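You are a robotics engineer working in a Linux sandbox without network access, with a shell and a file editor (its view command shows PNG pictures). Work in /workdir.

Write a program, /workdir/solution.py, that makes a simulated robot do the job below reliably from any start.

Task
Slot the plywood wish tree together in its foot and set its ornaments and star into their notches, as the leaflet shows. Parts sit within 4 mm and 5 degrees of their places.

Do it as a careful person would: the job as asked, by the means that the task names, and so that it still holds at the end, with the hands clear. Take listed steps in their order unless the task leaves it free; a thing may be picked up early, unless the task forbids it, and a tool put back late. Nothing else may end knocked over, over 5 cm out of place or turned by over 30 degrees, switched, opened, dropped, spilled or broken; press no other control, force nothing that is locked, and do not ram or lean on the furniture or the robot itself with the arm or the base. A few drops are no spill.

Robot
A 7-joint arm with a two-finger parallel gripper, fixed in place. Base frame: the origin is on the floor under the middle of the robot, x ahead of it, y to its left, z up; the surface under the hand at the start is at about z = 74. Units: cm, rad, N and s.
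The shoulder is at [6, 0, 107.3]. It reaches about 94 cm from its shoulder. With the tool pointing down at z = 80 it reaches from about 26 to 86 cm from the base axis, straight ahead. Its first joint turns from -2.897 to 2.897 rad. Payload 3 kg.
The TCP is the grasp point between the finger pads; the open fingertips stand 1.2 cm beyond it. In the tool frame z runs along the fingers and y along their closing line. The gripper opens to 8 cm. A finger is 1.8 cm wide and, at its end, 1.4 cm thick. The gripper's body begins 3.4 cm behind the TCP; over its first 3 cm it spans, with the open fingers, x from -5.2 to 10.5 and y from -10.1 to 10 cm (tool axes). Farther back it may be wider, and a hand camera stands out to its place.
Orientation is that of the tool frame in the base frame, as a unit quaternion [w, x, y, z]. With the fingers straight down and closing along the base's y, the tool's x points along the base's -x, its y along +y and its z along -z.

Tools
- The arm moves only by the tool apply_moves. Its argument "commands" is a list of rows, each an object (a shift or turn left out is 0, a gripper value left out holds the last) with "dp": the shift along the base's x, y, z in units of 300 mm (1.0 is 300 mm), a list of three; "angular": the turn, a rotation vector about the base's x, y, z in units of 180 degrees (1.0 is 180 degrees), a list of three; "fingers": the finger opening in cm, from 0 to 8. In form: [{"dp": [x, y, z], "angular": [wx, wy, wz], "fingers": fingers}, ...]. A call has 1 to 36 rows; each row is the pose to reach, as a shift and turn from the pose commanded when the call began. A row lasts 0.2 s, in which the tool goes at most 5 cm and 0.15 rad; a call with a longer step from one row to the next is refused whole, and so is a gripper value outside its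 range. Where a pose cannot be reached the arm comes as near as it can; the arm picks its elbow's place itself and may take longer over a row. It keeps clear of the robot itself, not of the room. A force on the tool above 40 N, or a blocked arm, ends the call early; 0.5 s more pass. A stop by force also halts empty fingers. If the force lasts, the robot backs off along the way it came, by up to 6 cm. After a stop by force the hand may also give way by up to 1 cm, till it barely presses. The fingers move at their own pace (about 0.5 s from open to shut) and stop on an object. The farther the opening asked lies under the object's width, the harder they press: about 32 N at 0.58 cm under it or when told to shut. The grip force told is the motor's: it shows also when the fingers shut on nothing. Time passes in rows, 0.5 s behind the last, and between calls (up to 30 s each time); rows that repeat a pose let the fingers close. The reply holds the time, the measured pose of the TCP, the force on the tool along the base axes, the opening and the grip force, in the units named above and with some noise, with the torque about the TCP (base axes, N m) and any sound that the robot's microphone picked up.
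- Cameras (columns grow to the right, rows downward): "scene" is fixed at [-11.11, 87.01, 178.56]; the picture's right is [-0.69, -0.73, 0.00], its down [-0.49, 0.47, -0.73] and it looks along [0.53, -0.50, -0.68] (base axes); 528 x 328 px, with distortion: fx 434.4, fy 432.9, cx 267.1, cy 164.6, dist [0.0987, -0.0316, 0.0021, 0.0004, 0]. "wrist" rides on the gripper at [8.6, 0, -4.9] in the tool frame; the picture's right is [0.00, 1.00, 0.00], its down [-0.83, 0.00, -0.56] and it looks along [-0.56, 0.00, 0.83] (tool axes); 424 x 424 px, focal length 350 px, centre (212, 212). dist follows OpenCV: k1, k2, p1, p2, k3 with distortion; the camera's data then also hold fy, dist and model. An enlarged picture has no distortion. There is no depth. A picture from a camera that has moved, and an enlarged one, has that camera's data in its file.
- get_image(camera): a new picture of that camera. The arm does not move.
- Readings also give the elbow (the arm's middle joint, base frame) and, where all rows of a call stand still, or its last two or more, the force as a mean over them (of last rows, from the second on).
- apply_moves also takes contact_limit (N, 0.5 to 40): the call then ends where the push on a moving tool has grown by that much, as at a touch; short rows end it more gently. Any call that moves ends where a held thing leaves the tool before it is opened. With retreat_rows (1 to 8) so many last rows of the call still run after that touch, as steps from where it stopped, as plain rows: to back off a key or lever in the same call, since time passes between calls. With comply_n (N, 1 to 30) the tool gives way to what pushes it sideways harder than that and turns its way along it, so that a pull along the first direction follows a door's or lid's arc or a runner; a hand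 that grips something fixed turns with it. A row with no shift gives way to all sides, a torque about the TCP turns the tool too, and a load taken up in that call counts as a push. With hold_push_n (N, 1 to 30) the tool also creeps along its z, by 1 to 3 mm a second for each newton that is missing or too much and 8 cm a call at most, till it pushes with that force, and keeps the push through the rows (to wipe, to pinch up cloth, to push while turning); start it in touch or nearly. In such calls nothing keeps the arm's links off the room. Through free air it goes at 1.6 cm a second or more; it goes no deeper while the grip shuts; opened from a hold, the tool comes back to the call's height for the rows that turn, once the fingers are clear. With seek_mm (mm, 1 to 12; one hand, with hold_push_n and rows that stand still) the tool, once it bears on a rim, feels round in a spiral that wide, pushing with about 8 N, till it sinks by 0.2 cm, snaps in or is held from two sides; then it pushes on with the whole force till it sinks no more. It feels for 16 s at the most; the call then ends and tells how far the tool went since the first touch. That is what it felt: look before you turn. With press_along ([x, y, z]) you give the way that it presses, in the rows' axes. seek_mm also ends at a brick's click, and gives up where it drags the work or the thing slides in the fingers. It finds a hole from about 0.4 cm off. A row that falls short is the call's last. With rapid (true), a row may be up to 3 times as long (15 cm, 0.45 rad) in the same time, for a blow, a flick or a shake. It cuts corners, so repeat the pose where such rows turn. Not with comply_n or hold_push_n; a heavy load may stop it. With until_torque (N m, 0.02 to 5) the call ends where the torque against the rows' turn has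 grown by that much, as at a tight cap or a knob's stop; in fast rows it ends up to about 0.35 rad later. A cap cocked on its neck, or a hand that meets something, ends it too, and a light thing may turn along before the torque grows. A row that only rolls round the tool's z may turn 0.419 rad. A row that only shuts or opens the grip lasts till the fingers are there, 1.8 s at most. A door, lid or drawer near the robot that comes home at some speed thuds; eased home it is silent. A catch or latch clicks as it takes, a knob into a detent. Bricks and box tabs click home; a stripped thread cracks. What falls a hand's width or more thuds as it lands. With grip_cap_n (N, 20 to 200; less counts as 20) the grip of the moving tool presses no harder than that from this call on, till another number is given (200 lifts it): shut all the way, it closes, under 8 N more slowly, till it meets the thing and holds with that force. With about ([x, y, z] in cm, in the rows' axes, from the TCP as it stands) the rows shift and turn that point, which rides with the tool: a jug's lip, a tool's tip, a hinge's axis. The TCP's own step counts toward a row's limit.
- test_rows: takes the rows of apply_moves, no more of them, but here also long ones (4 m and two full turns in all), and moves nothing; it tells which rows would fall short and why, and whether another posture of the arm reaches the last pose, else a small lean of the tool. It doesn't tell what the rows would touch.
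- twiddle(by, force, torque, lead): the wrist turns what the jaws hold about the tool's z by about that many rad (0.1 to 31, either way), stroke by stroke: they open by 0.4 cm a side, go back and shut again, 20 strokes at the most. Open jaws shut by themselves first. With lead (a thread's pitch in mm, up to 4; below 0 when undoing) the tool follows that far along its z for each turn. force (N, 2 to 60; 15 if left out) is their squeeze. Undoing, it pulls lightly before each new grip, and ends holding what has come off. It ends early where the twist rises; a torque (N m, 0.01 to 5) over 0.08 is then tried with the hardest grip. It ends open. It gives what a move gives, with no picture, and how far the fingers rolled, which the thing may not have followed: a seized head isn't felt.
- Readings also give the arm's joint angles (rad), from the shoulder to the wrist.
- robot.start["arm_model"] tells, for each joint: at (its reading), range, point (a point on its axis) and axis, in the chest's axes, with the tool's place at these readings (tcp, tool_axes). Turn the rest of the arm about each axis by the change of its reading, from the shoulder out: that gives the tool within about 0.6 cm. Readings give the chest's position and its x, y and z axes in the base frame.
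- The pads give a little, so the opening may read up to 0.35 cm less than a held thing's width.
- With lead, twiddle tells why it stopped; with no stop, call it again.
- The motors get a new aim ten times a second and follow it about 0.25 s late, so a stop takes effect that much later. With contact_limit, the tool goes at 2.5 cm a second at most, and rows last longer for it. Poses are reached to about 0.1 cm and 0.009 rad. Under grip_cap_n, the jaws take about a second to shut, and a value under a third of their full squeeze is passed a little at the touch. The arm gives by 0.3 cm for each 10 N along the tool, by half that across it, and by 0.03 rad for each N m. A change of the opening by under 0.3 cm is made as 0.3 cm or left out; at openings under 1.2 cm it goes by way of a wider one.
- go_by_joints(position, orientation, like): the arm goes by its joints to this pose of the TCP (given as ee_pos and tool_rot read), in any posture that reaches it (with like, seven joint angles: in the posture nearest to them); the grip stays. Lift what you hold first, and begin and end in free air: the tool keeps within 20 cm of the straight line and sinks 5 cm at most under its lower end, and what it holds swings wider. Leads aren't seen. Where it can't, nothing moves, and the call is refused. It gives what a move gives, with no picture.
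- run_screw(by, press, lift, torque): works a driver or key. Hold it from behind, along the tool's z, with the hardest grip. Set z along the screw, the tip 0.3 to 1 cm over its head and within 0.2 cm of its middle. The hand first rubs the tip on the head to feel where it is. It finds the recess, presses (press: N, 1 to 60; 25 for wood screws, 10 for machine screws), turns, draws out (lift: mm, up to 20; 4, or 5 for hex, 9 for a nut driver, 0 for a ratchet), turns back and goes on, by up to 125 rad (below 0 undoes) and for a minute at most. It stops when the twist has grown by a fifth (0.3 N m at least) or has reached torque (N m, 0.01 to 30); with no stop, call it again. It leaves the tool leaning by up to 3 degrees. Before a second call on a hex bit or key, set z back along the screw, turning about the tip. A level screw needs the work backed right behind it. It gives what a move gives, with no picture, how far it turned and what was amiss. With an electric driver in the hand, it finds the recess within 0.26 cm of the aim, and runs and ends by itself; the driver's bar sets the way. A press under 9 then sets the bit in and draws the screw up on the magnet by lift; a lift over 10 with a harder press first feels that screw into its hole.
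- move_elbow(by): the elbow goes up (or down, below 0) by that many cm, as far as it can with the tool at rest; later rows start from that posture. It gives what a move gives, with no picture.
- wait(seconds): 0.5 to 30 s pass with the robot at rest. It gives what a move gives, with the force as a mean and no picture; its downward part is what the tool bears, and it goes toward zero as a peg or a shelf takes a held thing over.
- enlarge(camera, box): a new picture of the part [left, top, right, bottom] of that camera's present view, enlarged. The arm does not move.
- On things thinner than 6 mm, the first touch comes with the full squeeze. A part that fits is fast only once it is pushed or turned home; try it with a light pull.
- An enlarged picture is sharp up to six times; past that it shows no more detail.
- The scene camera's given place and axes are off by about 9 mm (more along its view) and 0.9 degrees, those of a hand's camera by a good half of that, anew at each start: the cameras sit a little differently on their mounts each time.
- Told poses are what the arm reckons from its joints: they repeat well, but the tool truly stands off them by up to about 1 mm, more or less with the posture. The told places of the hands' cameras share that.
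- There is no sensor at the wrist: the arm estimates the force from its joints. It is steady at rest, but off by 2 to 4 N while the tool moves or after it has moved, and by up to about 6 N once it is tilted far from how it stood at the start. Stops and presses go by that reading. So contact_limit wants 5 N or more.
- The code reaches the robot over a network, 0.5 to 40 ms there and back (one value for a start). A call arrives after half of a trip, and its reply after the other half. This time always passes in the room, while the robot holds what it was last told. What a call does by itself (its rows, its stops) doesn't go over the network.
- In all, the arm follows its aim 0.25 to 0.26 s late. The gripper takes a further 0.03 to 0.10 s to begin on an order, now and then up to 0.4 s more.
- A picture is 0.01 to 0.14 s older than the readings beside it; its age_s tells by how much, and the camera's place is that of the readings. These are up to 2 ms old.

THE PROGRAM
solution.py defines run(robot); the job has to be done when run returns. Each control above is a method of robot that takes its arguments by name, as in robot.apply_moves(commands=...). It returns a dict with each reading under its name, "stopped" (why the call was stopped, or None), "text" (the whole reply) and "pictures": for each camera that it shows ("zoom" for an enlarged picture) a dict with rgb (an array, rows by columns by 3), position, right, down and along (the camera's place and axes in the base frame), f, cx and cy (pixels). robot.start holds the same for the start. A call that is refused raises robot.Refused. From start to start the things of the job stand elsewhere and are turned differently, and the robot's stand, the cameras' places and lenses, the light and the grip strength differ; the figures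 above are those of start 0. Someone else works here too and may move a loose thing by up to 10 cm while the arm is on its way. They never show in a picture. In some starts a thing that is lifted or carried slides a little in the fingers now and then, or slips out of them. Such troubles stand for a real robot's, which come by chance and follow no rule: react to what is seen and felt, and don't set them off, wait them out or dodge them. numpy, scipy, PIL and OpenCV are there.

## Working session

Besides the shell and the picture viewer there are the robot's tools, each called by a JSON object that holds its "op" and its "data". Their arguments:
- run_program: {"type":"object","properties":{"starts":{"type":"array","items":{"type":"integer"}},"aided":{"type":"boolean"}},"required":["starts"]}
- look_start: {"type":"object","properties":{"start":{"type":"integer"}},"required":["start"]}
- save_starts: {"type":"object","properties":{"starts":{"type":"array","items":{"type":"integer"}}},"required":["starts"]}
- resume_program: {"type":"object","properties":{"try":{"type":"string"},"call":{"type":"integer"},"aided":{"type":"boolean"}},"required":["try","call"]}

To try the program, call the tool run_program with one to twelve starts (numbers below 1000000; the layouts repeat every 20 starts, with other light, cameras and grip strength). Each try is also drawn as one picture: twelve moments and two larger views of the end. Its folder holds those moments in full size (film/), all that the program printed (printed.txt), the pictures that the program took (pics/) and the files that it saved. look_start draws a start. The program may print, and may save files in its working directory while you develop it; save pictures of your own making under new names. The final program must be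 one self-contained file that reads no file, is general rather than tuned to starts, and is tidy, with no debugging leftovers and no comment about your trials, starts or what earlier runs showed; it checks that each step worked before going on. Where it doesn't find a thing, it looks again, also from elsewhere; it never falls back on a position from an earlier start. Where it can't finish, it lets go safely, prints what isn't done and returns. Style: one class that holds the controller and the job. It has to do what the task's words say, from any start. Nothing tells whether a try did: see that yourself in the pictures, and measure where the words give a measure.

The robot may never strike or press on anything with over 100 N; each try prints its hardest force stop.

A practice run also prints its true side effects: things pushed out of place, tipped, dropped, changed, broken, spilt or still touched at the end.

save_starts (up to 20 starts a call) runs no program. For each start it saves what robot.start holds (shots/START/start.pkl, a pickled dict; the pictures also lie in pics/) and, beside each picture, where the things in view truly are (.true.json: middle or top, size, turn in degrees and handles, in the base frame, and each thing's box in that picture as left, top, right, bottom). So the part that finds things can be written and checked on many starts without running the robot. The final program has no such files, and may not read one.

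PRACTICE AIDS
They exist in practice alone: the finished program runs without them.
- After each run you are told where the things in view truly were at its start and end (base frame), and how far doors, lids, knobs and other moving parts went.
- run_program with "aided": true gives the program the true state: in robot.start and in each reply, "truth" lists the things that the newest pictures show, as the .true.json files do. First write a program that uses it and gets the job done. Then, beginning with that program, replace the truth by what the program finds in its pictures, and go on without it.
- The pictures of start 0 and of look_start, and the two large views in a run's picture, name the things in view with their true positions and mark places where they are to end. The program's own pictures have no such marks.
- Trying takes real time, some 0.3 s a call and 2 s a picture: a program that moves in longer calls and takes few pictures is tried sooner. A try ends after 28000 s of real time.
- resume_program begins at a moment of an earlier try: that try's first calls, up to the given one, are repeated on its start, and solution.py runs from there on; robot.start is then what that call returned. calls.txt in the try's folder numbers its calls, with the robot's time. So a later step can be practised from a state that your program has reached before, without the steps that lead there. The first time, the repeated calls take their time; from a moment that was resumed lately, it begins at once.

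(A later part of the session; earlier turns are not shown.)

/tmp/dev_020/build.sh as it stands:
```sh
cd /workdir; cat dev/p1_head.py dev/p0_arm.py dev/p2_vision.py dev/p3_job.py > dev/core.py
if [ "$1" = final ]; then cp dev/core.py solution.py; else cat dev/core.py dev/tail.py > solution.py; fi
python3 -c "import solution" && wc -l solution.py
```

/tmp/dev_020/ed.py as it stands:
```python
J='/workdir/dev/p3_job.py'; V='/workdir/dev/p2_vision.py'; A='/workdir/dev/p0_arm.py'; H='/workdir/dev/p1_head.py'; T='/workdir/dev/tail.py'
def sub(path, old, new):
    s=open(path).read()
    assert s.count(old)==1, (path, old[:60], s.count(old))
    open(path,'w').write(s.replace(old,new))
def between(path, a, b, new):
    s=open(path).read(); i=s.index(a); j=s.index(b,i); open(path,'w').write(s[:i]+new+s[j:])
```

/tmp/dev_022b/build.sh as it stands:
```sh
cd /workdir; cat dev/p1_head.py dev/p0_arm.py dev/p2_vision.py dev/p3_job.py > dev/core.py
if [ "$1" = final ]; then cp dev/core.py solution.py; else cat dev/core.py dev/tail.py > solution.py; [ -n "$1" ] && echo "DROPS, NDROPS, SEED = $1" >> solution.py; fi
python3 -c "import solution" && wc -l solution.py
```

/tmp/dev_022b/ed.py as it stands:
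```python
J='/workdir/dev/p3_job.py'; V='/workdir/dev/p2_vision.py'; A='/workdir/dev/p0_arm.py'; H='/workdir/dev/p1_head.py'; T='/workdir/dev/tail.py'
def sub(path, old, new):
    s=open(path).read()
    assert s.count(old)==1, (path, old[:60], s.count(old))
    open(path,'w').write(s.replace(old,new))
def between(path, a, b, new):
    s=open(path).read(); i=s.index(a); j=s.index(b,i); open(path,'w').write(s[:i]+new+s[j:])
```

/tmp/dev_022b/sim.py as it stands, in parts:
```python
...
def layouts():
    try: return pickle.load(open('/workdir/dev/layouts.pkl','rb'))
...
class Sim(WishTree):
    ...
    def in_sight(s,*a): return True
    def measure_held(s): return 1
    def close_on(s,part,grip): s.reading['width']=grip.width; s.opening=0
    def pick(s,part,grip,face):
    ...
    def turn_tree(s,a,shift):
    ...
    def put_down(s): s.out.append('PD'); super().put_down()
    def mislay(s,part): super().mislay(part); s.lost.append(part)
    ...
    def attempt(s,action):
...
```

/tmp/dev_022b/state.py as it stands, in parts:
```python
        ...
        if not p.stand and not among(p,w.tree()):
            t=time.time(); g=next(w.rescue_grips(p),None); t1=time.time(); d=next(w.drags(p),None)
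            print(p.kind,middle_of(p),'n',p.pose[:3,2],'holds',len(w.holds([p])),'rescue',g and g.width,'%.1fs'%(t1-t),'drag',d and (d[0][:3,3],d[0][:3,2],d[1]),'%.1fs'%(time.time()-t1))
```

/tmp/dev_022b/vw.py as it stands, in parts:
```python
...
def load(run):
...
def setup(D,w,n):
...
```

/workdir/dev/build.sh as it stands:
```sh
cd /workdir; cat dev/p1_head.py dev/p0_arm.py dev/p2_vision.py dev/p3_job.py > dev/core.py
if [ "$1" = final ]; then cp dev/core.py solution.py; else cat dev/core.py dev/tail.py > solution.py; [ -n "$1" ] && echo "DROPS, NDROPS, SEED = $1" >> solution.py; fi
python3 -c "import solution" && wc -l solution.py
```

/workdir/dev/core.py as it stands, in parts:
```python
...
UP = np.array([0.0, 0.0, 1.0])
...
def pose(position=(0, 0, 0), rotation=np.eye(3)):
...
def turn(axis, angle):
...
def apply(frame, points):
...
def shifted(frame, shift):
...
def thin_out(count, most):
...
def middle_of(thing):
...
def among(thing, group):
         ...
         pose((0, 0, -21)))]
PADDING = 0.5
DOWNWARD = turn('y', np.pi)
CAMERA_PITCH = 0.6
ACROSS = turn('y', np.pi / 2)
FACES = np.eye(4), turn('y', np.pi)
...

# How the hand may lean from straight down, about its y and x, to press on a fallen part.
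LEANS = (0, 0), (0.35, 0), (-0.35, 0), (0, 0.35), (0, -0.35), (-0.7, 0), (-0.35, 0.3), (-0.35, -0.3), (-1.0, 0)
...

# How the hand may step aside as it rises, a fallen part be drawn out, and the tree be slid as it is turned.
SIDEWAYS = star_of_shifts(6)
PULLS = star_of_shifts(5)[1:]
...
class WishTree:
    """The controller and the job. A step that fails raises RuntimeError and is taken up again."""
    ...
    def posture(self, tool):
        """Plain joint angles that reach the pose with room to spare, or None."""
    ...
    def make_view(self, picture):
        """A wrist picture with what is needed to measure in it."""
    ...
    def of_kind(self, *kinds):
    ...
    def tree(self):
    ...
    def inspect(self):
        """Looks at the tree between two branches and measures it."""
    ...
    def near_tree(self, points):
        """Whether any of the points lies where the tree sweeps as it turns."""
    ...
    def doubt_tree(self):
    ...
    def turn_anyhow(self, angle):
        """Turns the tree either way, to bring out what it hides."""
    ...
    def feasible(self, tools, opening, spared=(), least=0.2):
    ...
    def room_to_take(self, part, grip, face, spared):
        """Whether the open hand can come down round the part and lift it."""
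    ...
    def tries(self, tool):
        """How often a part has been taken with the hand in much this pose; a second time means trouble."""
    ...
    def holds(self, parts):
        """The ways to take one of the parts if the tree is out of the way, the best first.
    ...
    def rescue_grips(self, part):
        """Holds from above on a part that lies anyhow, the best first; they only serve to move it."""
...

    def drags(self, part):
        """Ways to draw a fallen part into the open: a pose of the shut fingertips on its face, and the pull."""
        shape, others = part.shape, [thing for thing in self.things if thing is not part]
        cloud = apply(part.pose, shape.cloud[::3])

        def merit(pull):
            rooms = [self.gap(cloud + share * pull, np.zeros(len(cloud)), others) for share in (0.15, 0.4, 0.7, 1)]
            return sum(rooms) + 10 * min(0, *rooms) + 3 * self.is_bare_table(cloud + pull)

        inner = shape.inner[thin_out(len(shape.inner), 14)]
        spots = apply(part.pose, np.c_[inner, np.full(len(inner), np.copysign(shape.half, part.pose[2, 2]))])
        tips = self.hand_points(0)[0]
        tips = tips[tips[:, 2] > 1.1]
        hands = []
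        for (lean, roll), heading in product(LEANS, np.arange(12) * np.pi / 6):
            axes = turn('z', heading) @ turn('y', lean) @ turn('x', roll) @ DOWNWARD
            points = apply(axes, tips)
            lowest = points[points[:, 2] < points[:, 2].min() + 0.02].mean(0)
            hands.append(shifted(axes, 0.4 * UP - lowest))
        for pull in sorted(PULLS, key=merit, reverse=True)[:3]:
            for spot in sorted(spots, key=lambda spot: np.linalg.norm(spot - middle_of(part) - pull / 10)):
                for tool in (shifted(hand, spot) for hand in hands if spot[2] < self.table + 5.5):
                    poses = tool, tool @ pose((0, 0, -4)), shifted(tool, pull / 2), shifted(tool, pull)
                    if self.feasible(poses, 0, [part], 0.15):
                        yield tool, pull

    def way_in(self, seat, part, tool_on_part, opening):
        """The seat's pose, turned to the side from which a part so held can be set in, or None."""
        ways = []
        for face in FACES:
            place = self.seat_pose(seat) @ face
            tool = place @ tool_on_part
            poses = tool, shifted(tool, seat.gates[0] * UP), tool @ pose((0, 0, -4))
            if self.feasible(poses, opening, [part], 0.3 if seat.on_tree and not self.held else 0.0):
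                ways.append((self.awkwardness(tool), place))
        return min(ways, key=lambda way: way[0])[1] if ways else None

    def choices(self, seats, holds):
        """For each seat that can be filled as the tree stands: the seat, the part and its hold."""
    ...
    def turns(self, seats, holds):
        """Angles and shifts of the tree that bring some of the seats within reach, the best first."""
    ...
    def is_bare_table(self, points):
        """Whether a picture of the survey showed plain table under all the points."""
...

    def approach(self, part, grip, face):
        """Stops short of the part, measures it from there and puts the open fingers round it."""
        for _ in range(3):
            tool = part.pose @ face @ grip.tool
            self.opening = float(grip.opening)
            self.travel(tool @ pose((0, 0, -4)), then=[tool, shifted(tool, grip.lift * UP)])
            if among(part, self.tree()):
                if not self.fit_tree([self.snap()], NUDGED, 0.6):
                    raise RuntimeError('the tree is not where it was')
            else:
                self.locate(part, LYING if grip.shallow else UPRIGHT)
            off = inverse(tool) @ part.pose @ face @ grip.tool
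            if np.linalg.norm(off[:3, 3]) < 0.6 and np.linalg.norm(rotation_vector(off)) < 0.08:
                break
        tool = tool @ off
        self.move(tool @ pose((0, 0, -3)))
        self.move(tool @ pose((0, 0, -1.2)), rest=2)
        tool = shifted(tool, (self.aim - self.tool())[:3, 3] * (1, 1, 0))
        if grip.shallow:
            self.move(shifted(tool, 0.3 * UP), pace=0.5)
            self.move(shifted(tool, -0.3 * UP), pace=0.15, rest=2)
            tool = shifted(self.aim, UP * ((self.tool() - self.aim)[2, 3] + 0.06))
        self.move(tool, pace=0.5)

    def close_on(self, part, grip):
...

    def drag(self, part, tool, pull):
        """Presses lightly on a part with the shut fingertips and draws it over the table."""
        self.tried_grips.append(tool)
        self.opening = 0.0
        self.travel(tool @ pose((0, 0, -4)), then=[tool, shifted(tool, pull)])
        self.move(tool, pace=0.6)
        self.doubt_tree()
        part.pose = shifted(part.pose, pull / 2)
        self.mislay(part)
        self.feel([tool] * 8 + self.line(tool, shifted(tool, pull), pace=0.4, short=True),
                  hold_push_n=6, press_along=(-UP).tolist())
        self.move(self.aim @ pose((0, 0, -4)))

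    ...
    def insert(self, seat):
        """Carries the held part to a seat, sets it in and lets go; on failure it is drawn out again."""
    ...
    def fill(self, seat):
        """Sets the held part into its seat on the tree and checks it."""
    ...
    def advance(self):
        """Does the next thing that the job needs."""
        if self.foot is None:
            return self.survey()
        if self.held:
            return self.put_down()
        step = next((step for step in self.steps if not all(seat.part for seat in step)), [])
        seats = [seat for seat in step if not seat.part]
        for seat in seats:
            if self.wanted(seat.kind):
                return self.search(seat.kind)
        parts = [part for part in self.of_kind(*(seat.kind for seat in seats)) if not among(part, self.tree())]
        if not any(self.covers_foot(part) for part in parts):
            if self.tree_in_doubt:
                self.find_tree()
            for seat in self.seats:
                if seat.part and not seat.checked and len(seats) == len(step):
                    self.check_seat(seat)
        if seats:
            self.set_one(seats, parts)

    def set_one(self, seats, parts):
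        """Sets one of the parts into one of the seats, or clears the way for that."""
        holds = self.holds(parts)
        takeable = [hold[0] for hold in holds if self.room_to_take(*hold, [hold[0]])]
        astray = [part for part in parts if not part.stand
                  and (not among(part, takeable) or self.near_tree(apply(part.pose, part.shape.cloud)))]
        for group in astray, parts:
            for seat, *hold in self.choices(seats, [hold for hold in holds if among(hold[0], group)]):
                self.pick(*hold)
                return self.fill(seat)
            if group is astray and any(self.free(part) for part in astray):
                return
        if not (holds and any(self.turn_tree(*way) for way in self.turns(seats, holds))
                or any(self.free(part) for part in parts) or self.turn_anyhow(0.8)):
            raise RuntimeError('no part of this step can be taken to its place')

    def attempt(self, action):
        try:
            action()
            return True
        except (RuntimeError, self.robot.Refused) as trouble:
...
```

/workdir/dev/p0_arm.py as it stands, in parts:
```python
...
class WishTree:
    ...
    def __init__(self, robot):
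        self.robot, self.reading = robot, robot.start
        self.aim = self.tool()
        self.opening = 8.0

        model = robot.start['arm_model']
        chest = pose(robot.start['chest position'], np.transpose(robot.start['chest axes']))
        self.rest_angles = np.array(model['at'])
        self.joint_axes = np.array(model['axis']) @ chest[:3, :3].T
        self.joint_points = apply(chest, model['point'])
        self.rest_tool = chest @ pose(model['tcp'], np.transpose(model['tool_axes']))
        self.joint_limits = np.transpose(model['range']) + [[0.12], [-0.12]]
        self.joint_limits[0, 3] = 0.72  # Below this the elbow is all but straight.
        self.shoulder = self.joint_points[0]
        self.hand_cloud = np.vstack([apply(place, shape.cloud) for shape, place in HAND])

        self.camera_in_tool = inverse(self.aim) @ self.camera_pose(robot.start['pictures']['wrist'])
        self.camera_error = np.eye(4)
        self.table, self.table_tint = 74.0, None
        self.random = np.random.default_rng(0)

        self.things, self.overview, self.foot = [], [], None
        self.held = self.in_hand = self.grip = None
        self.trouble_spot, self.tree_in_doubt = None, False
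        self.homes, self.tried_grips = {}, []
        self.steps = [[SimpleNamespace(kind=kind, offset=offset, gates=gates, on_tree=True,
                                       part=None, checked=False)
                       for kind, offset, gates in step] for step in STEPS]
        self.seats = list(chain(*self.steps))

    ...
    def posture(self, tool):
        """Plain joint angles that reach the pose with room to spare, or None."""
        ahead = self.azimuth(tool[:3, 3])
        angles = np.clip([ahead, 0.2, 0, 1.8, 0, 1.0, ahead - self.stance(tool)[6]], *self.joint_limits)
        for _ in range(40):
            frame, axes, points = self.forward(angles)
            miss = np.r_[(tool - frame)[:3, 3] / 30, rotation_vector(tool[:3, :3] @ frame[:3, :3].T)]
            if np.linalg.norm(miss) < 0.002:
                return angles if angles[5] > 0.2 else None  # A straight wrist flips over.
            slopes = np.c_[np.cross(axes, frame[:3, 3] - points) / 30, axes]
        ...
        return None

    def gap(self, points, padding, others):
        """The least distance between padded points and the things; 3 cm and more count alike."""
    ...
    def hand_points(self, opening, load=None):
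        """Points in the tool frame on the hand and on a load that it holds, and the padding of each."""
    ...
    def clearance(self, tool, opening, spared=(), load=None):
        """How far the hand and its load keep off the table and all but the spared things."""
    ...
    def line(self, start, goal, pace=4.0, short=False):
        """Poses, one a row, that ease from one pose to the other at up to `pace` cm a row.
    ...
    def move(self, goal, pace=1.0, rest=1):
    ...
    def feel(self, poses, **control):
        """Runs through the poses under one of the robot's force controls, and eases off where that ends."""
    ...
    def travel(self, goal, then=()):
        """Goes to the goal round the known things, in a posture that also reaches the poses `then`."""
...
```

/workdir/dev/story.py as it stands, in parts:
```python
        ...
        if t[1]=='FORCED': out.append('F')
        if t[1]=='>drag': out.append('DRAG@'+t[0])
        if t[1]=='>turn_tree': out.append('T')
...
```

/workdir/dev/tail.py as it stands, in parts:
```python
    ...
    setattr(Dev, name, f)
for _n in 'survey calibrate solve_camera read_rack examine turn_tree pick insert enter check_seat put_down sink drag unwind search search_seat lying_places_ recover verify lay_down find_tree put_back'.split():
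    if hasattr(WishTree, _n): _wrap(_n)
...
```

```bash
cd /workdir; cat > /tmp/e.py <<'E'
from ed import *
between(J,'    def drags(self','    def way_in(','''    def shoves(self, part):
        """Ways to bring a fallen part into the open with the shut fingertips, from behind or else on its face.

        Each is the fingertips' pose, their stroke, and whether they press down on the part.
        """
        shape, others = part.shape, [thing for thing in self.things if thing is not part]
        cloud, middle = apply(part.pose, shape.cloud[::3]), middle_of(part)

        def merit(pull):
            rooms = [self.gap(cloud + share * pull, np.zeros(len(cloud)), others) for share in (0.15, 0.4, 0.7, 1)]
            return sum(rooms) + 10 * min(0, *rooms) + 3 * self.is_bare_table(cloud + pull)

        tips = self.hand_points(0)[0]
        hands = []
        for (lean, roll), heading in product(LEANS, np.arange(12) * np.pi / 6):
            axes = turn('z', heading) @ turn('y', lean) @ turn('x', roll) @ DOWNWARD
            points = apply(axes, tips[tips[:, 2] > 1.1])
            hands.append(shifted(axes, -points[points[:, 2] < points[:, 2].min() + 0.02].mean(0)))
        inner = shape.inner[thin_out(len(shape.inner), 14)]
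        face = apply(part.pose, np.c_[inner, np.full(len(inner), np.copysign(shape.half, part.pose[2, 2]))])
        face = face[face[:, 2] < self.table + 5.5]
        for pressing, pull in product((False, True), sorted(PULLS, key=merit, reverse=True)[:3]):
            if pressing:
                strokes = [(spot, pull) for spot in face[np.linalg.norm(face - middle - pull / 10, axis=1).argsort()]]
            else:
                backs = np.outer(np.arange(2.4, shape.radius + 3, 0.7), pull / np.linalg.norm(pull))
                strokes = [(np.append(middle[:2], self.table) - back, back + 0.6 * pull) for back in backs]
            for (spot, stroke), hand in product(strokes, hands):
                tool = shifted(hand, spot + 0.35 * UP)
                poses = [tool @ pose((0, 0, -4))] + [shifted(tool, share * stroke) for share in (0, 0.3, 0.6, 1)]
                if (self.clearance(tool, 0, [part] * pressing) > 0.15 and not self.tries(tool)
                        and self.feasible(poses, 0, [part], 0.15)):
                    yield tool, stroke, pressing

''')
sub(J,'''        if grip.shallow:
            self.move(shifted(tool, 0.3 * UP), pace=0.5)
            self.move(shifted(tool, -0.3 * UP), pace=0.15, rest=2)
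            tool = shifted(self.aim, UP * ((self.tool() - self.aim)[2, 3] + 0.06))
        self.move(tool, pace=0.5)
''','''        if grip.shallow:
            self.touch_down(tool, 0.06)
        else:
            self.move(tool, pace=0.5)
''')
sub(J,'''    def approach(self, part, grip, face):''','''    def touch_down(self, tool, spare):
        """Feels for the surface that the fingertips meet at about this pose, and stays just above it."""
        self.move(shifted(tool, 0.3 * UP), pace=0.5)
        self.move(shifted(tool, -0.3 * UP), pace=0.15, rest=2)
        self.move(shifted(self.aim, UP * ((self.tool() - self.aim)[2, 3] + spare)))

    def approach(self, part, grip, face):''')
between(J,'    def drag(self','    def measure_held(','''    def shove(self, part, tool, stroke, pressing):
        """Pushes a part over the table with the shut fingertips, or presses lightly on it and draws it."""
        self.tried_grips.append(tool)
        self.opening = 0.0
        self.travel(tool @ pose((0, 0, -4)), then=[tool, shifted(tool, stroke)])
        self.doubt_tree()
        part.pose = shifted(part.pose, stroke / 3)
        self.mislay(part)
        if pressing:
            self.move(tool, pace=0.6)
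            self.feel([tool] * 8 + self.line(tool, shifted(tool, stroke), pace=0.4, short=True),
                      hold_push_n=5, press_along=(-UP).tolist())
        else:
            self.touch_down(shifted(tool, -0.35 * UP), 0.18)
            self.move(shifted(self.aim, stroke), pace=0.5)
            self.move(shifted(self.aim, -0.1 * stroke))
        self.move(self.aim @ pose((0, 0, -4)))

    def free(self, part):
        """Lifts or shoves a part out of a place from which it cannot be set in; gives False if neither can be done."""
        grip = next(self.rescue_grips(part), None)
        handled = sum(np.linalg.norm(tool[:3, 3] - middle_of(part)) < part.shape.radius for tool in self.tried_grips)
        shove = next(self.shoves(part), None) if grip is None or handled % 3 == 2 else None
        if shove:
            self.shove(part, *shove)
        elif grip:
            self.pick(part, grip, FACES[0])
        return bool(shove or grip)

''')
sub(H,"to press on a fallen part","to shove a fallen part")
sub(H,"a fallen part be drawn out","a fallen part be shoved")
sub(T," sink drag "," sink shove ")
E
PYTHONPATH=dev python3 /tmp/e.py; sed -i "s/'>drag': out.append('DRAG@'+t\[0\])/'>shove': out.append('SHOVE@'+t[0])/" dev/story.py; sed -i "s/'>drag'/'>shove'/" dev/crops.py; sed -i "s/w.drags(p)/w.shoves(p)/; s/d\[1\]),/d[1],d[2]),/" dev/state.py; sh dev/build.sh; python3 - <<'E'
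import sys,time; sys.path.insert(0,'/workdir/dev')
from vw import *
for run,n in (('023_start120',56),('023_start120',83),('023_start120',105)):
    D,w=load(run); v,_=setup(D,w,n+2); w.foot=w.of_kind('foot')[0]
    w.overview=[w.make_view(e['pic']) for e in D['views'][:12] if e['pic']['position'][2]>115]
    for p in w.of_kind('bell'):
        if p.pose[2,1]<.9:
            t=time.time(); d=next(w.shoves(p),None); print(middle_of(p), d and (d[0][:3,3],d[0][:3,2],d[1],d[2]), time.time()-t)
E
cat dev/sim.py | head -70
```

```text
1800 solution.py
[58.41 16.55 75.23] (array([57.17, 15.44, 76.65]), array([ 0.  ,  0.34, -0.94]), array([-0., -5.,  0.]), True) 18.758511543273926
[58.25 14.42 74.15] (array([57.23, 16.78, 76.44]), array([ 0.  ,  0.34, -0.94]), array([-0., -5.,  0.]), True) 21.74377179145813
[58.71  8.43 74.1 ] (array([58.01,  8.2 , 76.14]), array([-0.3 ,  0.17, -0.94]), array([-0., -5.,  0.]), True) 12.140905380249023
import sys,glob,time,pickle; sys.path.insert(0,'/workdir/dev')
from core import *
np.set_printoptions(precision=1,suppress=True,linewidth=200)
def layouts():
    try: return pickle.load(open('/workdir/dev/layouts.pkl','rb'))
    except Exception: return {}
def harvest():
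    L=layouts()
    for f in sorted(glob.glob('/workdir/runs/0[12][0-9]_start*/views.pkl')):
        n=int(f.split('start')[1].split('/')[0])%20
        if n in L or f<'/workdir/runs/019': continue
        D=pickle.load(open(f,'rb'))
        for i,e in enumerate(D['views']):
            if len(e['things'])==15 : L[n]=dict(start=D['start'],things=e['things'],table=e['table'],tint=e['tint'],over=[x for x in D['views'][:i] if x['pic']['position'][2]>115][-3:]); break
    pickle.dump(L,open('/workdir/dev/layouts.pkl','wb')); print(sorted(L))
class Sim(WishTree):
    def __init__(s,L):
        s.aim=None
        super().__init__(SimpleNamespace(start=L['start'],Refused=KeyError,go_by_joints=lambda **k:s.reading))
        s.reading=dict(s.reading); s.table=L['table']; s.table_tint=L['tint']; s.things=[new_thing(*t) for t in L['things']]; s.foot=s.of_kind('foot')[0]
        s.overview=[s.make_view(e['pic']) for e in L['over']]
        for t in s.things:
            if t.kind in OUTLINES: t.stand=min(s.of_kind('holder',*RACK_SLOTS),key=lambda r:np.linalg.norm((r.pose-t.pose)[:2,3]))
        s.out=[]; s.lost=[]; s.aim=shifted(s.aim,10*UP)
    def tool(s): return WishTree.tool(s) if s.aim is None else s.aim
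    def follow(s,poses,rest=1):
        s.aim=poses[-1]
        if s.held: s.held.pose=s.aim@s.in_hand
        else: s.reading['width']=s.opening
    def in_reach(s,poses): return all(s.posture(poses[k]) is not None for k in thin_out(len(poses),7)[1:])
    def snap(s,*a,**k): return s.prospect(s.aim)
    def fit(s,*a,**k): return 1.0
    def in_sight(s,*a): return True
    def measure_held(s): return 1
    def close_on(s,part,grip): s.reading['width']=grip.width; s.opening=0
    def pick(s,part,grip,face):
        s.out.append('%s%.1f/%.0f'%(part.kind[:3],grip.width,np.degrees(np.arctan2(-grip.tool[2,2],-grip.tool[1,2])))); super().pick(part,grip,face)
    def turn_tree(s,a,shift):
        r=super().turn_tree(a,shift)
        if r: s.out.append('T%.0f/%.1f'%(np.degrees(a),np.linalg.norm(shift)))
        return r
    def put_down(s): s.out.append('PD'); super().put_down()
    def mislay(s,part): super().mislay(part); s.lost.append(part)
    def search(s,kind):
        for p in s.lost:
            m=middle_of(p); y=p.pose[:3,1]; p.pose=pose((m[0],m[1],s.table+.3))@turn('z',bearing(y)-np.pi/2)@pose(-p.shape.centre); s.things.append(p)
        s.lost=[]
    def attempt(s,action):
        try: action(); return True
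        except RuntimeError as e:
            s.out.append('!'+str(e)[:28])
            if len(s.out)>1 and s.out[-2]==s.out[-1]: raise StopIteration
            return False
    def finish(s): s.out.append('DONE' if all(x.part for x in s.seats) else 'FAIL')
def go(s):
    t=time.time()
    try: s.run()
    except StopIteration: s.out.append('FAIL')
    return ' '.join(s.out)+' %.0fs'%(time.time()-t)
def one(n): return '%d %s'%(n,go(Sim(layouts()[n])))
if __name__=='__main__':
    harvest()
    from multiprocessing import Pool
    for r in Pool(2).imap(one,[int(a) for a in sys.argv[1:]] or sorted(layouts())): print(r,flush=True)
```

```bash
cd /workdir; sed -i "s/go_by_joints=lambda \*\*k:s.reading))/go_by_joints=None))/; s/    def in_reach(s,poses)/    def unwind(s,goal): s.rise(); s.aim=s.perch(s.azimuth(goal[:3,3]),s.stance(goal)[6])\n    def in_reach(s,poses)/" dev/sim.py; OMP_NUM_THREADS=1 timeout 570 python3 dev/sim.py
```

```text
[0, 1, 2, 3, 4, 5, 6, 7, 8, 9, 10, 11, 12, 13, 14, 15, 16, 17, 18, 19]
0 lig7.5/10 !nothing bears the light wher PD !nothing bears the light wher PD lig7.5/90 !nothing bears the light wher PD lig7.5/90 !nothing bears the light wher PD lig7.5/90 !nothing bears the light wher PD lig7.5/90 !nothing bears the light wher PD lig7.5/90 !nothing bears the light wher FAIL 32s
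1 lig7.5/28 !nothing bears the light wher PD !nothing bears the light wher PD lig7.5/90 !nothing bears the light wher PD lig7.5/90 !nothing bears the light wher PD lig7.5/90 !nothing bears the light wher PD lig7.5/90 !nothing bears the light wher PD lig7.5/90 !nothing bears the light wher FAIL 15s
2 lig7.5/10 !nothing bears the light wher PD !nothing bears the light wher PD lig7.5/90 !nothing bears the light wher PD lig7.5/90 PD lig2.9/90 PD lig7.5/90 PD lig7.5/90 !nothing bears the light wher PD lig7.5/90 PD FAIL 52s
3 lig7.5/10 !nothing bears the light wher PD !nothing bears the light wher PD lig7.5/90 !nothing bears the light wher PD lig7.5/90 PD lig7.5/90 PD lig7.5/90 PD lig7.5/90 !nothing bears the light wher PD lig2.9/90 FAIL 41s
4 lig7.5/36 !nothing bears the light wher PD !nothing bears the light wher PD lig7.5/90 !nothing bears the light wher PD lig7.5/90 !nothing bears the light wher PD lig7.5/90 !nothing bears the light wher PD lig7.5/90 !nothing bears the light wher PD lig7.5/90 !nothing bears the light wher FAIL 25s
5 lig7.5/10 !nothing bears the light wher PD !nothing bears the light wher PD lig7.5/90 !nothing bears the light wher PD lig7.5/90 PD lig7.5/90 PD lig7.5/90 PD lig7.5/90 PD FAIL 36s
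6 lig7.5/10 !nothing bears the light wher PD !nothing bears the light wher PD lig7.5/90 !nothing bears the light wher PD lig7.5/90 !nothing bears the light wher PD lig7.5/90 !nothing bears the light wher PD lig7.5/90 !nothing bears the light wher PD lig7.5/90 !nothing bears the light wher FAIL 21s
7 lig7.5/28 !nothing bears the light wher PD !nothing bears the light wher PD lig7.5/90 PD lig7.5/90 PD lig7.5/90 PD lig7.5/90 PD FAIL 170s
8 lig7.5/20 !nothing bears the light wher PD !nothing bears the light wher PD lig7.5/90 PD lig7.5/90 PD lig7.5/90 PD lig7.5/90 PD lig7.5/90 PD lig7.5/90 FAIL 271smultiprocessing.pool.RemoteTraceback: 
"""
Traceback (most recent call last):
  File "/workdir/dev/sim.py", line 61, in one
    def one(n): return '%d %s'%(n,go(Sim(layouts()[n])))
                                  ~~^^^^^^^^^^^^^^^^^^^
  File "/workdir/dev/sim.py", line 58, in go
    try: s.run()
         ~~~~~^^
  File "/workdir/dev/core.py", line 1714, in run
    setbacks += not self.attempt(self.advance)
                    ~~~~~~~~~~~~^^^^^^^^^^^^^^
  File "/workdir/dev/sim.py", line 50, in attempt
    try: action(); return True
         ~~~~~~^^
  File "/workdir/dev/core.py", line 1668, in advance
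    self.set_one(seats, parts)
    ~~~~~~~~~~~~^^^^^^^^^^^^^^
  File "/workdir/dev/core.py", line 1683, in set_one
    or any(self.free(part) for part in parts) or self.turn_anyhow(0.8)):
       ~~~^^^^^^^^^^^^^^^^^^^^^^^^^^^^^^^^^^^
  File "/workdir/dev/core.py", line 1683, in <genexpr>
    or any(self.free(part) for part in parts) or self.turn_anyhow(0.8)):
           ~~~~~~~~~^^^^^^
  File "/workdir/dev/core.py", line 1503, in free
    self.shove(part, *shove)
    ~~~~~~~~~~^^^^^^^^^^^^^^
  File "/workdir/dev/core.py", line 1489, in shove
    self.feel([tool] * 8 + self.line(tool, shifted(tool, stroke), pace=0.4, short=True),
    ~~~~~~~~~^^^^^^^^^^^^^^^^^^^^^^^^^^^^^^^^^^^^^^^^^^^^^^^^^^^^^^^^^^^^^^^^^^^^^^^^^^^
  File "/workdir/dev/core.py", line 476, in feel
    self.reading = self.robot.apply_moves(commands=self.rows(poses), **control)
                   ^^^^^^^^^^^^^^^^^^^^^^
AttributeError: 'types.SimpleNamespace' object has no attribute 'apply_moves'
"""

The above exception was the direct cause of the following exception:

Traceback (most recent call last):
  File "/workdir/dev/sim.py", line 65, in <module>
    for r in Pool(2).imap(one,[int(a) for a in sys.argv[1:]] or sorted(layouts())): print(r,flush=True)
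             ~~~~~~~~~~~~^^^^^^^^^^^^^^^^^^^^^^^^^^^^^^^^^^^^^^^^^^^^^^^^^^^^^^^^^
AttributeError: 'types.SimpleNamespace' object has no attribute 'apply_moves'
```

```bash
cd /workdir; sed -i "s/    def measure_held(s): return 1/    def measure_held(s): return 1\n    def feel(s,poses,**k): s.aim=poses[-1]\n    def enter(s,seat,top,bottom): s.move(shifted(s.line_up(seat)@inverse(s.in_hand),bottom*UP)); return bottom/" dev/sim.py; OMP_NUM_THREADS=1 timeout 570 python3 dev/sim.py 2>&1 | tail -30
```

```text
[0, 1, 2, 3, 4, 5, 6, 7, 8, 9, 10, 11, 12, 13, 14, 15, 16, 17, 18, 19]
0 lig7.5/10 dar2.2/-0 bel0.8/18 T-60/1.5 bal1.0/18 bal1.0/18 T-75/0.0 bel0.8/18 par3.4/25 par3.4/-1 PD par3.4/50 sta5.7/-0 DONE 75s
1 lig7.5/28 dar2.2/-0 bel0.8/18 bal4.2/36 T-135/1.5 bel0.8/18 bal1.0/18 par3.4/25 T-135/0.0 par3.4/25 sta5.7/-0 DONE 23s
2 lig7.5/10 dar2.2/-0 bel0.8/18 bel0.8/18 bal1.0/18 T75/0.0 bal1.0/18 par3.4/25 T15/0.0 par3.4/18 sta5.7/-0 DONE 29s
3 lig7.5/10 dar2.2/-0 bel0.8/18 T45/1.5 bel0.8/18 bal1.0/18 T75/0.0 bal1.0/18 par3.4/25 T-30/1.5 par3.4/18 sta5.7/-0 DONE 60s
4 lig7.5/36 dar2.2/10 bel0.8/18 bal1.0/18 T135/0.0 bel0.8/18 bal1.0/18 par3.4/25 T-30/0.0 par3.4/25 sta5.7/-0 DONE 40s
5 lig7.5/10 dar2.2/-0 bel0.8/18 bal1.0/18 T-105/0.0 bel0.8/18 bal1.0/18 par3.4/25 T90/0.0 par3.4/25 sta5.7/-0 DONE 33s
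6 lig7.5/10 dar2.2/-0 bel0.8/18 bal4.2/36 T-135/0.0 bel0.8/18 bal1.0/18 par3.4/18 T-90/0.0 par3.4/18 sta5.7/10 DONE 37s
7 lig7.5/28 dar2.2/-0 bel0.8/18 bal4.2/36 T135/1.5 bel0.8/18 bal1.0/18 par3.4/25 T90/0.0 par3.4/25 sta5.7/-0 DONE 28s
8 lig7.5/20 dar2.2/-0 bal4.2/36 T120/0.0 bel0.8/18 bel0.8/18 bal1.0/18 par3.4/18 T-120/0.0 par3.4/25 sta5.7/-0 DONE 24s
9 lig2.9/90 PD lig7.5/90 PD lig7.5/90 PD lig7.5/90 PD lig7.5/90 PD lig7.5/90 FAIL 187s
10 lig7.5/20 dar2.2/-0 bel0.8/18 bal1.0/18 T120/0.0 bel0.8/18 bal1.0/18 par3.4/25 T90/0.0 par3.4/25 sta5.7/-0 DONE 25s
11 lig7.5/28 dar2.2/-0 bel0.8/18 bal1.0/18 bal1.0/18 T-75/0.0 bel0.8/18 par3.4/25 T-45/0.0 par3.4/18 sta5.7/10 DONE 26s
12 lig7.5/28 dar2.2/10 bel0.8/18 bal1.0/18 T-150/0.0 bel0.8/18 bal1.0/18 par3.4/25 T-75/3.0 par3.4/18 sta5.7/-0 DONE 45s
13 lig7.5/10 dar2.2/-0 bel0.8/18 bel0.8/18 T-75/0.0 bal1.0/18 bal1.0/18 par3.4/25 par3.4/25 sta5.7/10 DONE 18s
14 !no part of this step can be  !no part of this step can be  FAIL 142s
15 lig7.5/28 dar2.2/-0 bel0.8/18 bal1.0/18 T120/0.0 bel0.8/18 bal1.0/18 par3.4/18 T-105/0.0 par3.4/25 sta5.7/-0 DONE 22s
16 lig7.5/10 dar2.2/-0 bel0.8/18 T-45/1.5 bal1.0/18 bal1.0/18 T-90/0.0 bel0.8/18 par3.4/25 par3.4/-1 PD T-120/0.0 par3.4/50 sta5.7/-0 DONE 74s
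17 lig7.5/10 dar2.2/-0 bal1.0/18 T60/1.5 bel0.8/18 bal1.0/18 T75/0.0 bel0.8/18 par3.4/18 T-75/0.0 par3.4/25 sta5.7/10 DONE 26s
18 lig7.5/10 dar2.2/-0 bel0.8/18 T135/0.0 bel0.8/18 bal1.0/18 T105/0.0 bal1.0/18 par3.4/25 T-45/0.0 par3.4/18 sta5.7/-0 DONE 27s
19 lig7.5/20 dar2.2/-0 bal1.0/18 bal4.2/36 T-75/0.0 bel0.8/18 bel0.8/18 par3.4/18 T105/0.0 par3.4/25 sta5.7/-0 DONE 20s
```

```bash
cd /workdir; cat > /tmp/t.py <<'E'
import sys; sys.path.insert(0,'/workdir/dev')
from sim import *
import core, inspect, textwrap
src=textwrap.dedent(inspect.getsource(WishTree.posture)).replace('> 0.2','> -0.5'); exec(src, core.__dict__); WishTree.posture=core.posture
np.set_printoptions(precision=2)
for n in (9,14,4,1):
    s=Sim(layouts()[n]); part=s.of_kind('light')[0]; seat=s.seats[0]
    print(n, part.pose[:3,3], s.foot.pose[:3,3])
    for p,g,f in s.holds([part]):
        t=p.pose@f@g.tool; w=s.way_in(seat,p,g.carried,g.opening)
        print('  %.0f'%np.degrees(np.arctan2(-g.tool[2,2],-g.tool[1,2])), s.posture(t), None if w is None else [s.posture(shifted(w@g.tool,h*UP))[4:6] for h in (0,2.9)])
E
python3 /tmp/t.py; grep -h ">pick light" runs/020_start109/log.txt runs/020_start114/log.txt; for r in 109 114; do awk '/>pick light/{f=1} /<enter/{f=0} f' runs/020_start$r/log.txt | grep " q " | cut -c1-170 | head -5; done
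```

```text
9 [32.84 82.73 74.87] [45.69 65.52 75.21]
  36 [ 1.41  1.14 -0.2   0.9  -0.41  0.7   1.07] [array([-0.07,  0.04]), array([-0.07,  0.08])]
  45 [ 1.48  1.11 -0.31  1.02 -0.57  0.55  1.28] [array([-0.08, -0.2 ]), array([-0.1 , -0.16])]
  52 [ 1.55  1.12 -0.43  1.07 -0.69  0.47  1.46] [array([-0.06, -0.38]), array([-0.07, -0.34])]
14 [70.08 57.77 74.51] [67.53 32.04 75.19]
  36 [ 0.89  1.22 -0.19  0.74 -0.46  0.91  1.28] [array([0.76, 0.16]), array([0.76, 0.22])]
  45 [ 0.96  1.17 -0.27  0.87 -0.61  0.81  1.46] [array([1.1 , 0.04]), array([1.14, 0.12])]
  52 [ 1.01  1.17 -0.34  0.93 -0.73  0.76  1.6 ] [array([ 1.48, -0.04]), array([1.5, 0.1])]
4 [29.19 84.79 74.78] [42.14 67.03 75.19]
  36 [ 1.44  1.22 -0.19  0.76 -0.4   0.77  1.07] [array([0.65, 0.81]), array([0.65, 0.85])]
  45 [ 1.51  1.17 -0.29  0.91 -0.56  0.61  1.27] [array([0.81, 0.82]), array([0.81, 0.85])]
  52 [ 1.58  1.17 -0.41  0.98 -0.67  0.53  1.44] [array([0.93, 0.85]), array([0.94, 0.88])]
1 [72.62 50.94 74.83] [52.61 23.52 75.21]
  28 [ 0.79  1.18 -0.13  0.75 -0.38  1.07  1.36] [array([-1.16,  0.24]), array([-1.04,  0.29])]
  36 [ 0.84  1.14 -0.18  0.86 -0.52  0.99  1.48] [array([0.29, 1.38]), array([0.28, 1.43])]
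  45 [ 0.9   1.12 -0.24  0.93 -0.67  0.95  1.62] [array([0.32, 1.56]), array([0.32, 1.61])]
  52 [ 0.94  1.13 -0.29  0.95 -0.77  0.94  1.73] [array([0.35, 1.71]), array([0.35, 1.76])]
  46  >pick light w7.5/36 
  57  >pick light w7.5/36 
  50     at [30.75 81.36 92.28] e [ 0.03 -0.05  0.  ] [-3 -1  1] F [0.3, -0.8, -2.8] w 8.01 q [ 1.15  1.02  0.32  1.04 -0.98  0.82  1.29] 
  58     at [32.81 82.76 91.46] e [ 0.01 -0.03 -0.02] [ 1 -2  0] F [-0.5, -1.2, -3.3] w 7.49 q [ 1.16  1.13  0.31  0.87 -0.94  0.84  1.21] 
  62     at [45.42 65.3  92.3 ] e [-0.02 -0.01  0.03] [-2  2 -2] F [1.0, -1.1, -2.2] w 7.49 q [ 0.62  0.71  0.4   1.7  -0.98  0.24  0.79] 
  61     at [67.66 58.18 91.92] e [-0.01 -0.02 -0.01] [0 2 1] F [-0.1, 1.1, 2.3] w 8.0 q [ 0.99  1.07 -0.3   0.94 -0.37  0.86  1.28] 
  69     at [69.88 57.6  91.35] e [-0.    0.01 -0.04] [ 2  1 -1] F [-1.3, 2.4, 0.0] w 7.5 q [ 0.94  1.17 -0.29  0.79 -0.35  0.91  1.24] 
  77     at [67.32 31.84 92.31] e [-0.06  0.01  0.02] [-1  5 -5] F [0.1, 2.4, -0.8] w 7.5 q [-0.32  0.66  0.79  2.02 -0.18  0.15 -0.6 ] 
```

```bash
cd /workdir; cat > /tmp/e.py <<'E'
from ed import *
sub(A,"return angles if angles[5] > 0.2 else None  # A straight wrist flips over.","return angles if angles[5] > self.least_bend else None")
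sub(A,"        self.shoulder = self.joint_points[0]\n","        self.shoulder, self.least_bend = self.joint_points[0], WRIST_BENDS[0]\n")
sub(H,"PADDING = 0.5\n","PADDING = 0.5\nWRIST_BENDS = 0.2, -0.4  # A straight wrist may flip over, so it is kept bent unless there is no other way.\n")
between(J,'    def set_one(self','    def attempt(','''    def set_one(self, seats, parts):
        """Sets one of the parts into one of the seats, or clears the way for that; fallen parts come first."""
        for bend in WRIST_BENDS:
            self.least_bend = bend
            holds = self.holds(parts)
            takeable = [hold[0] for hold in holds if self.room_to_take(*hold, [hold[0]])]
            astray = [part for part in parts if not part.stand
                      and (not among(part, takeable) or self.near_tree(apply(part.pose, part.shape.cloud)))]
            for group in astray, parts:
                for seat, *hold in self.choices(seats, [hold for hold in holds if among(hold[0], group)]):
                    self.pick(*hold)
                    return self.fill(seat)
                if group is astray and any(self.free(part) for part in astray):
                    return
            if holds and len(self.tree()) > 1 and any(self.turn_tree(*way) for way in self.turns(seats, holds)):
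                return
        if not (any(self.free(part) for part in parts) or self.turn_anyhow(0.8)):
            raise RuntimeError('no part of this step can be taken to its place')

''')
sub(J,'''            return self.put_down()
        step =''','''            return self.put_down()
        self.least_bend = WRIST_BENDS[0]
        step =''')
E
PYTHONPATH=dev python3 /tmp/e.py; sh dev/build.sh;  OMP_NUM_THREADS=1 timeout 570 python3 dev/sim.py 0 9 14 16 2>&1 | tail -30
```

```text
1805 solution.py
[0, 1, 2, 3, 4, 5, 6, 7, 8, 9, 10, 11, 12, 13, 14, 15, 16, 17, 18, 19]
0 lig7.5/10 dar2.2/-0 bel0.8/18 T-60/1.5 bal1.0/18 bal1.0/18 T-75/0.0 bel0.8/18 par3.4/25 par3.4/25 sta5.7/-0 DONE 59s
9 lig7.5/36 T30/0.0 dar2.2/10 bel0.8/18 bal4.2/36 T-135/0.0 bel0.8/18 bal1.0/18 par3.4/18 T-90/0.0 par3.4/25 sta5.7/-0 DONE 25s
14 lig7.5/36 dar2.2/-0 bel0.8/18 bal1.0/18 T-150/0.0 bel0.8/18 bal1.0/18 par3.4/25 T-30/0.0 par3.4/25 sta5.7/-0 DONE 22s
16 lig7.5/10 dar2.2/-0 bel0.8/18 T-45/1.5 bal1.0/18 bal1.0/18 T-90/0.0 bel0.8/18 par3.4/25 T-30/0.0 par3.4/18 sta5.7/-0 DONE 145s
```

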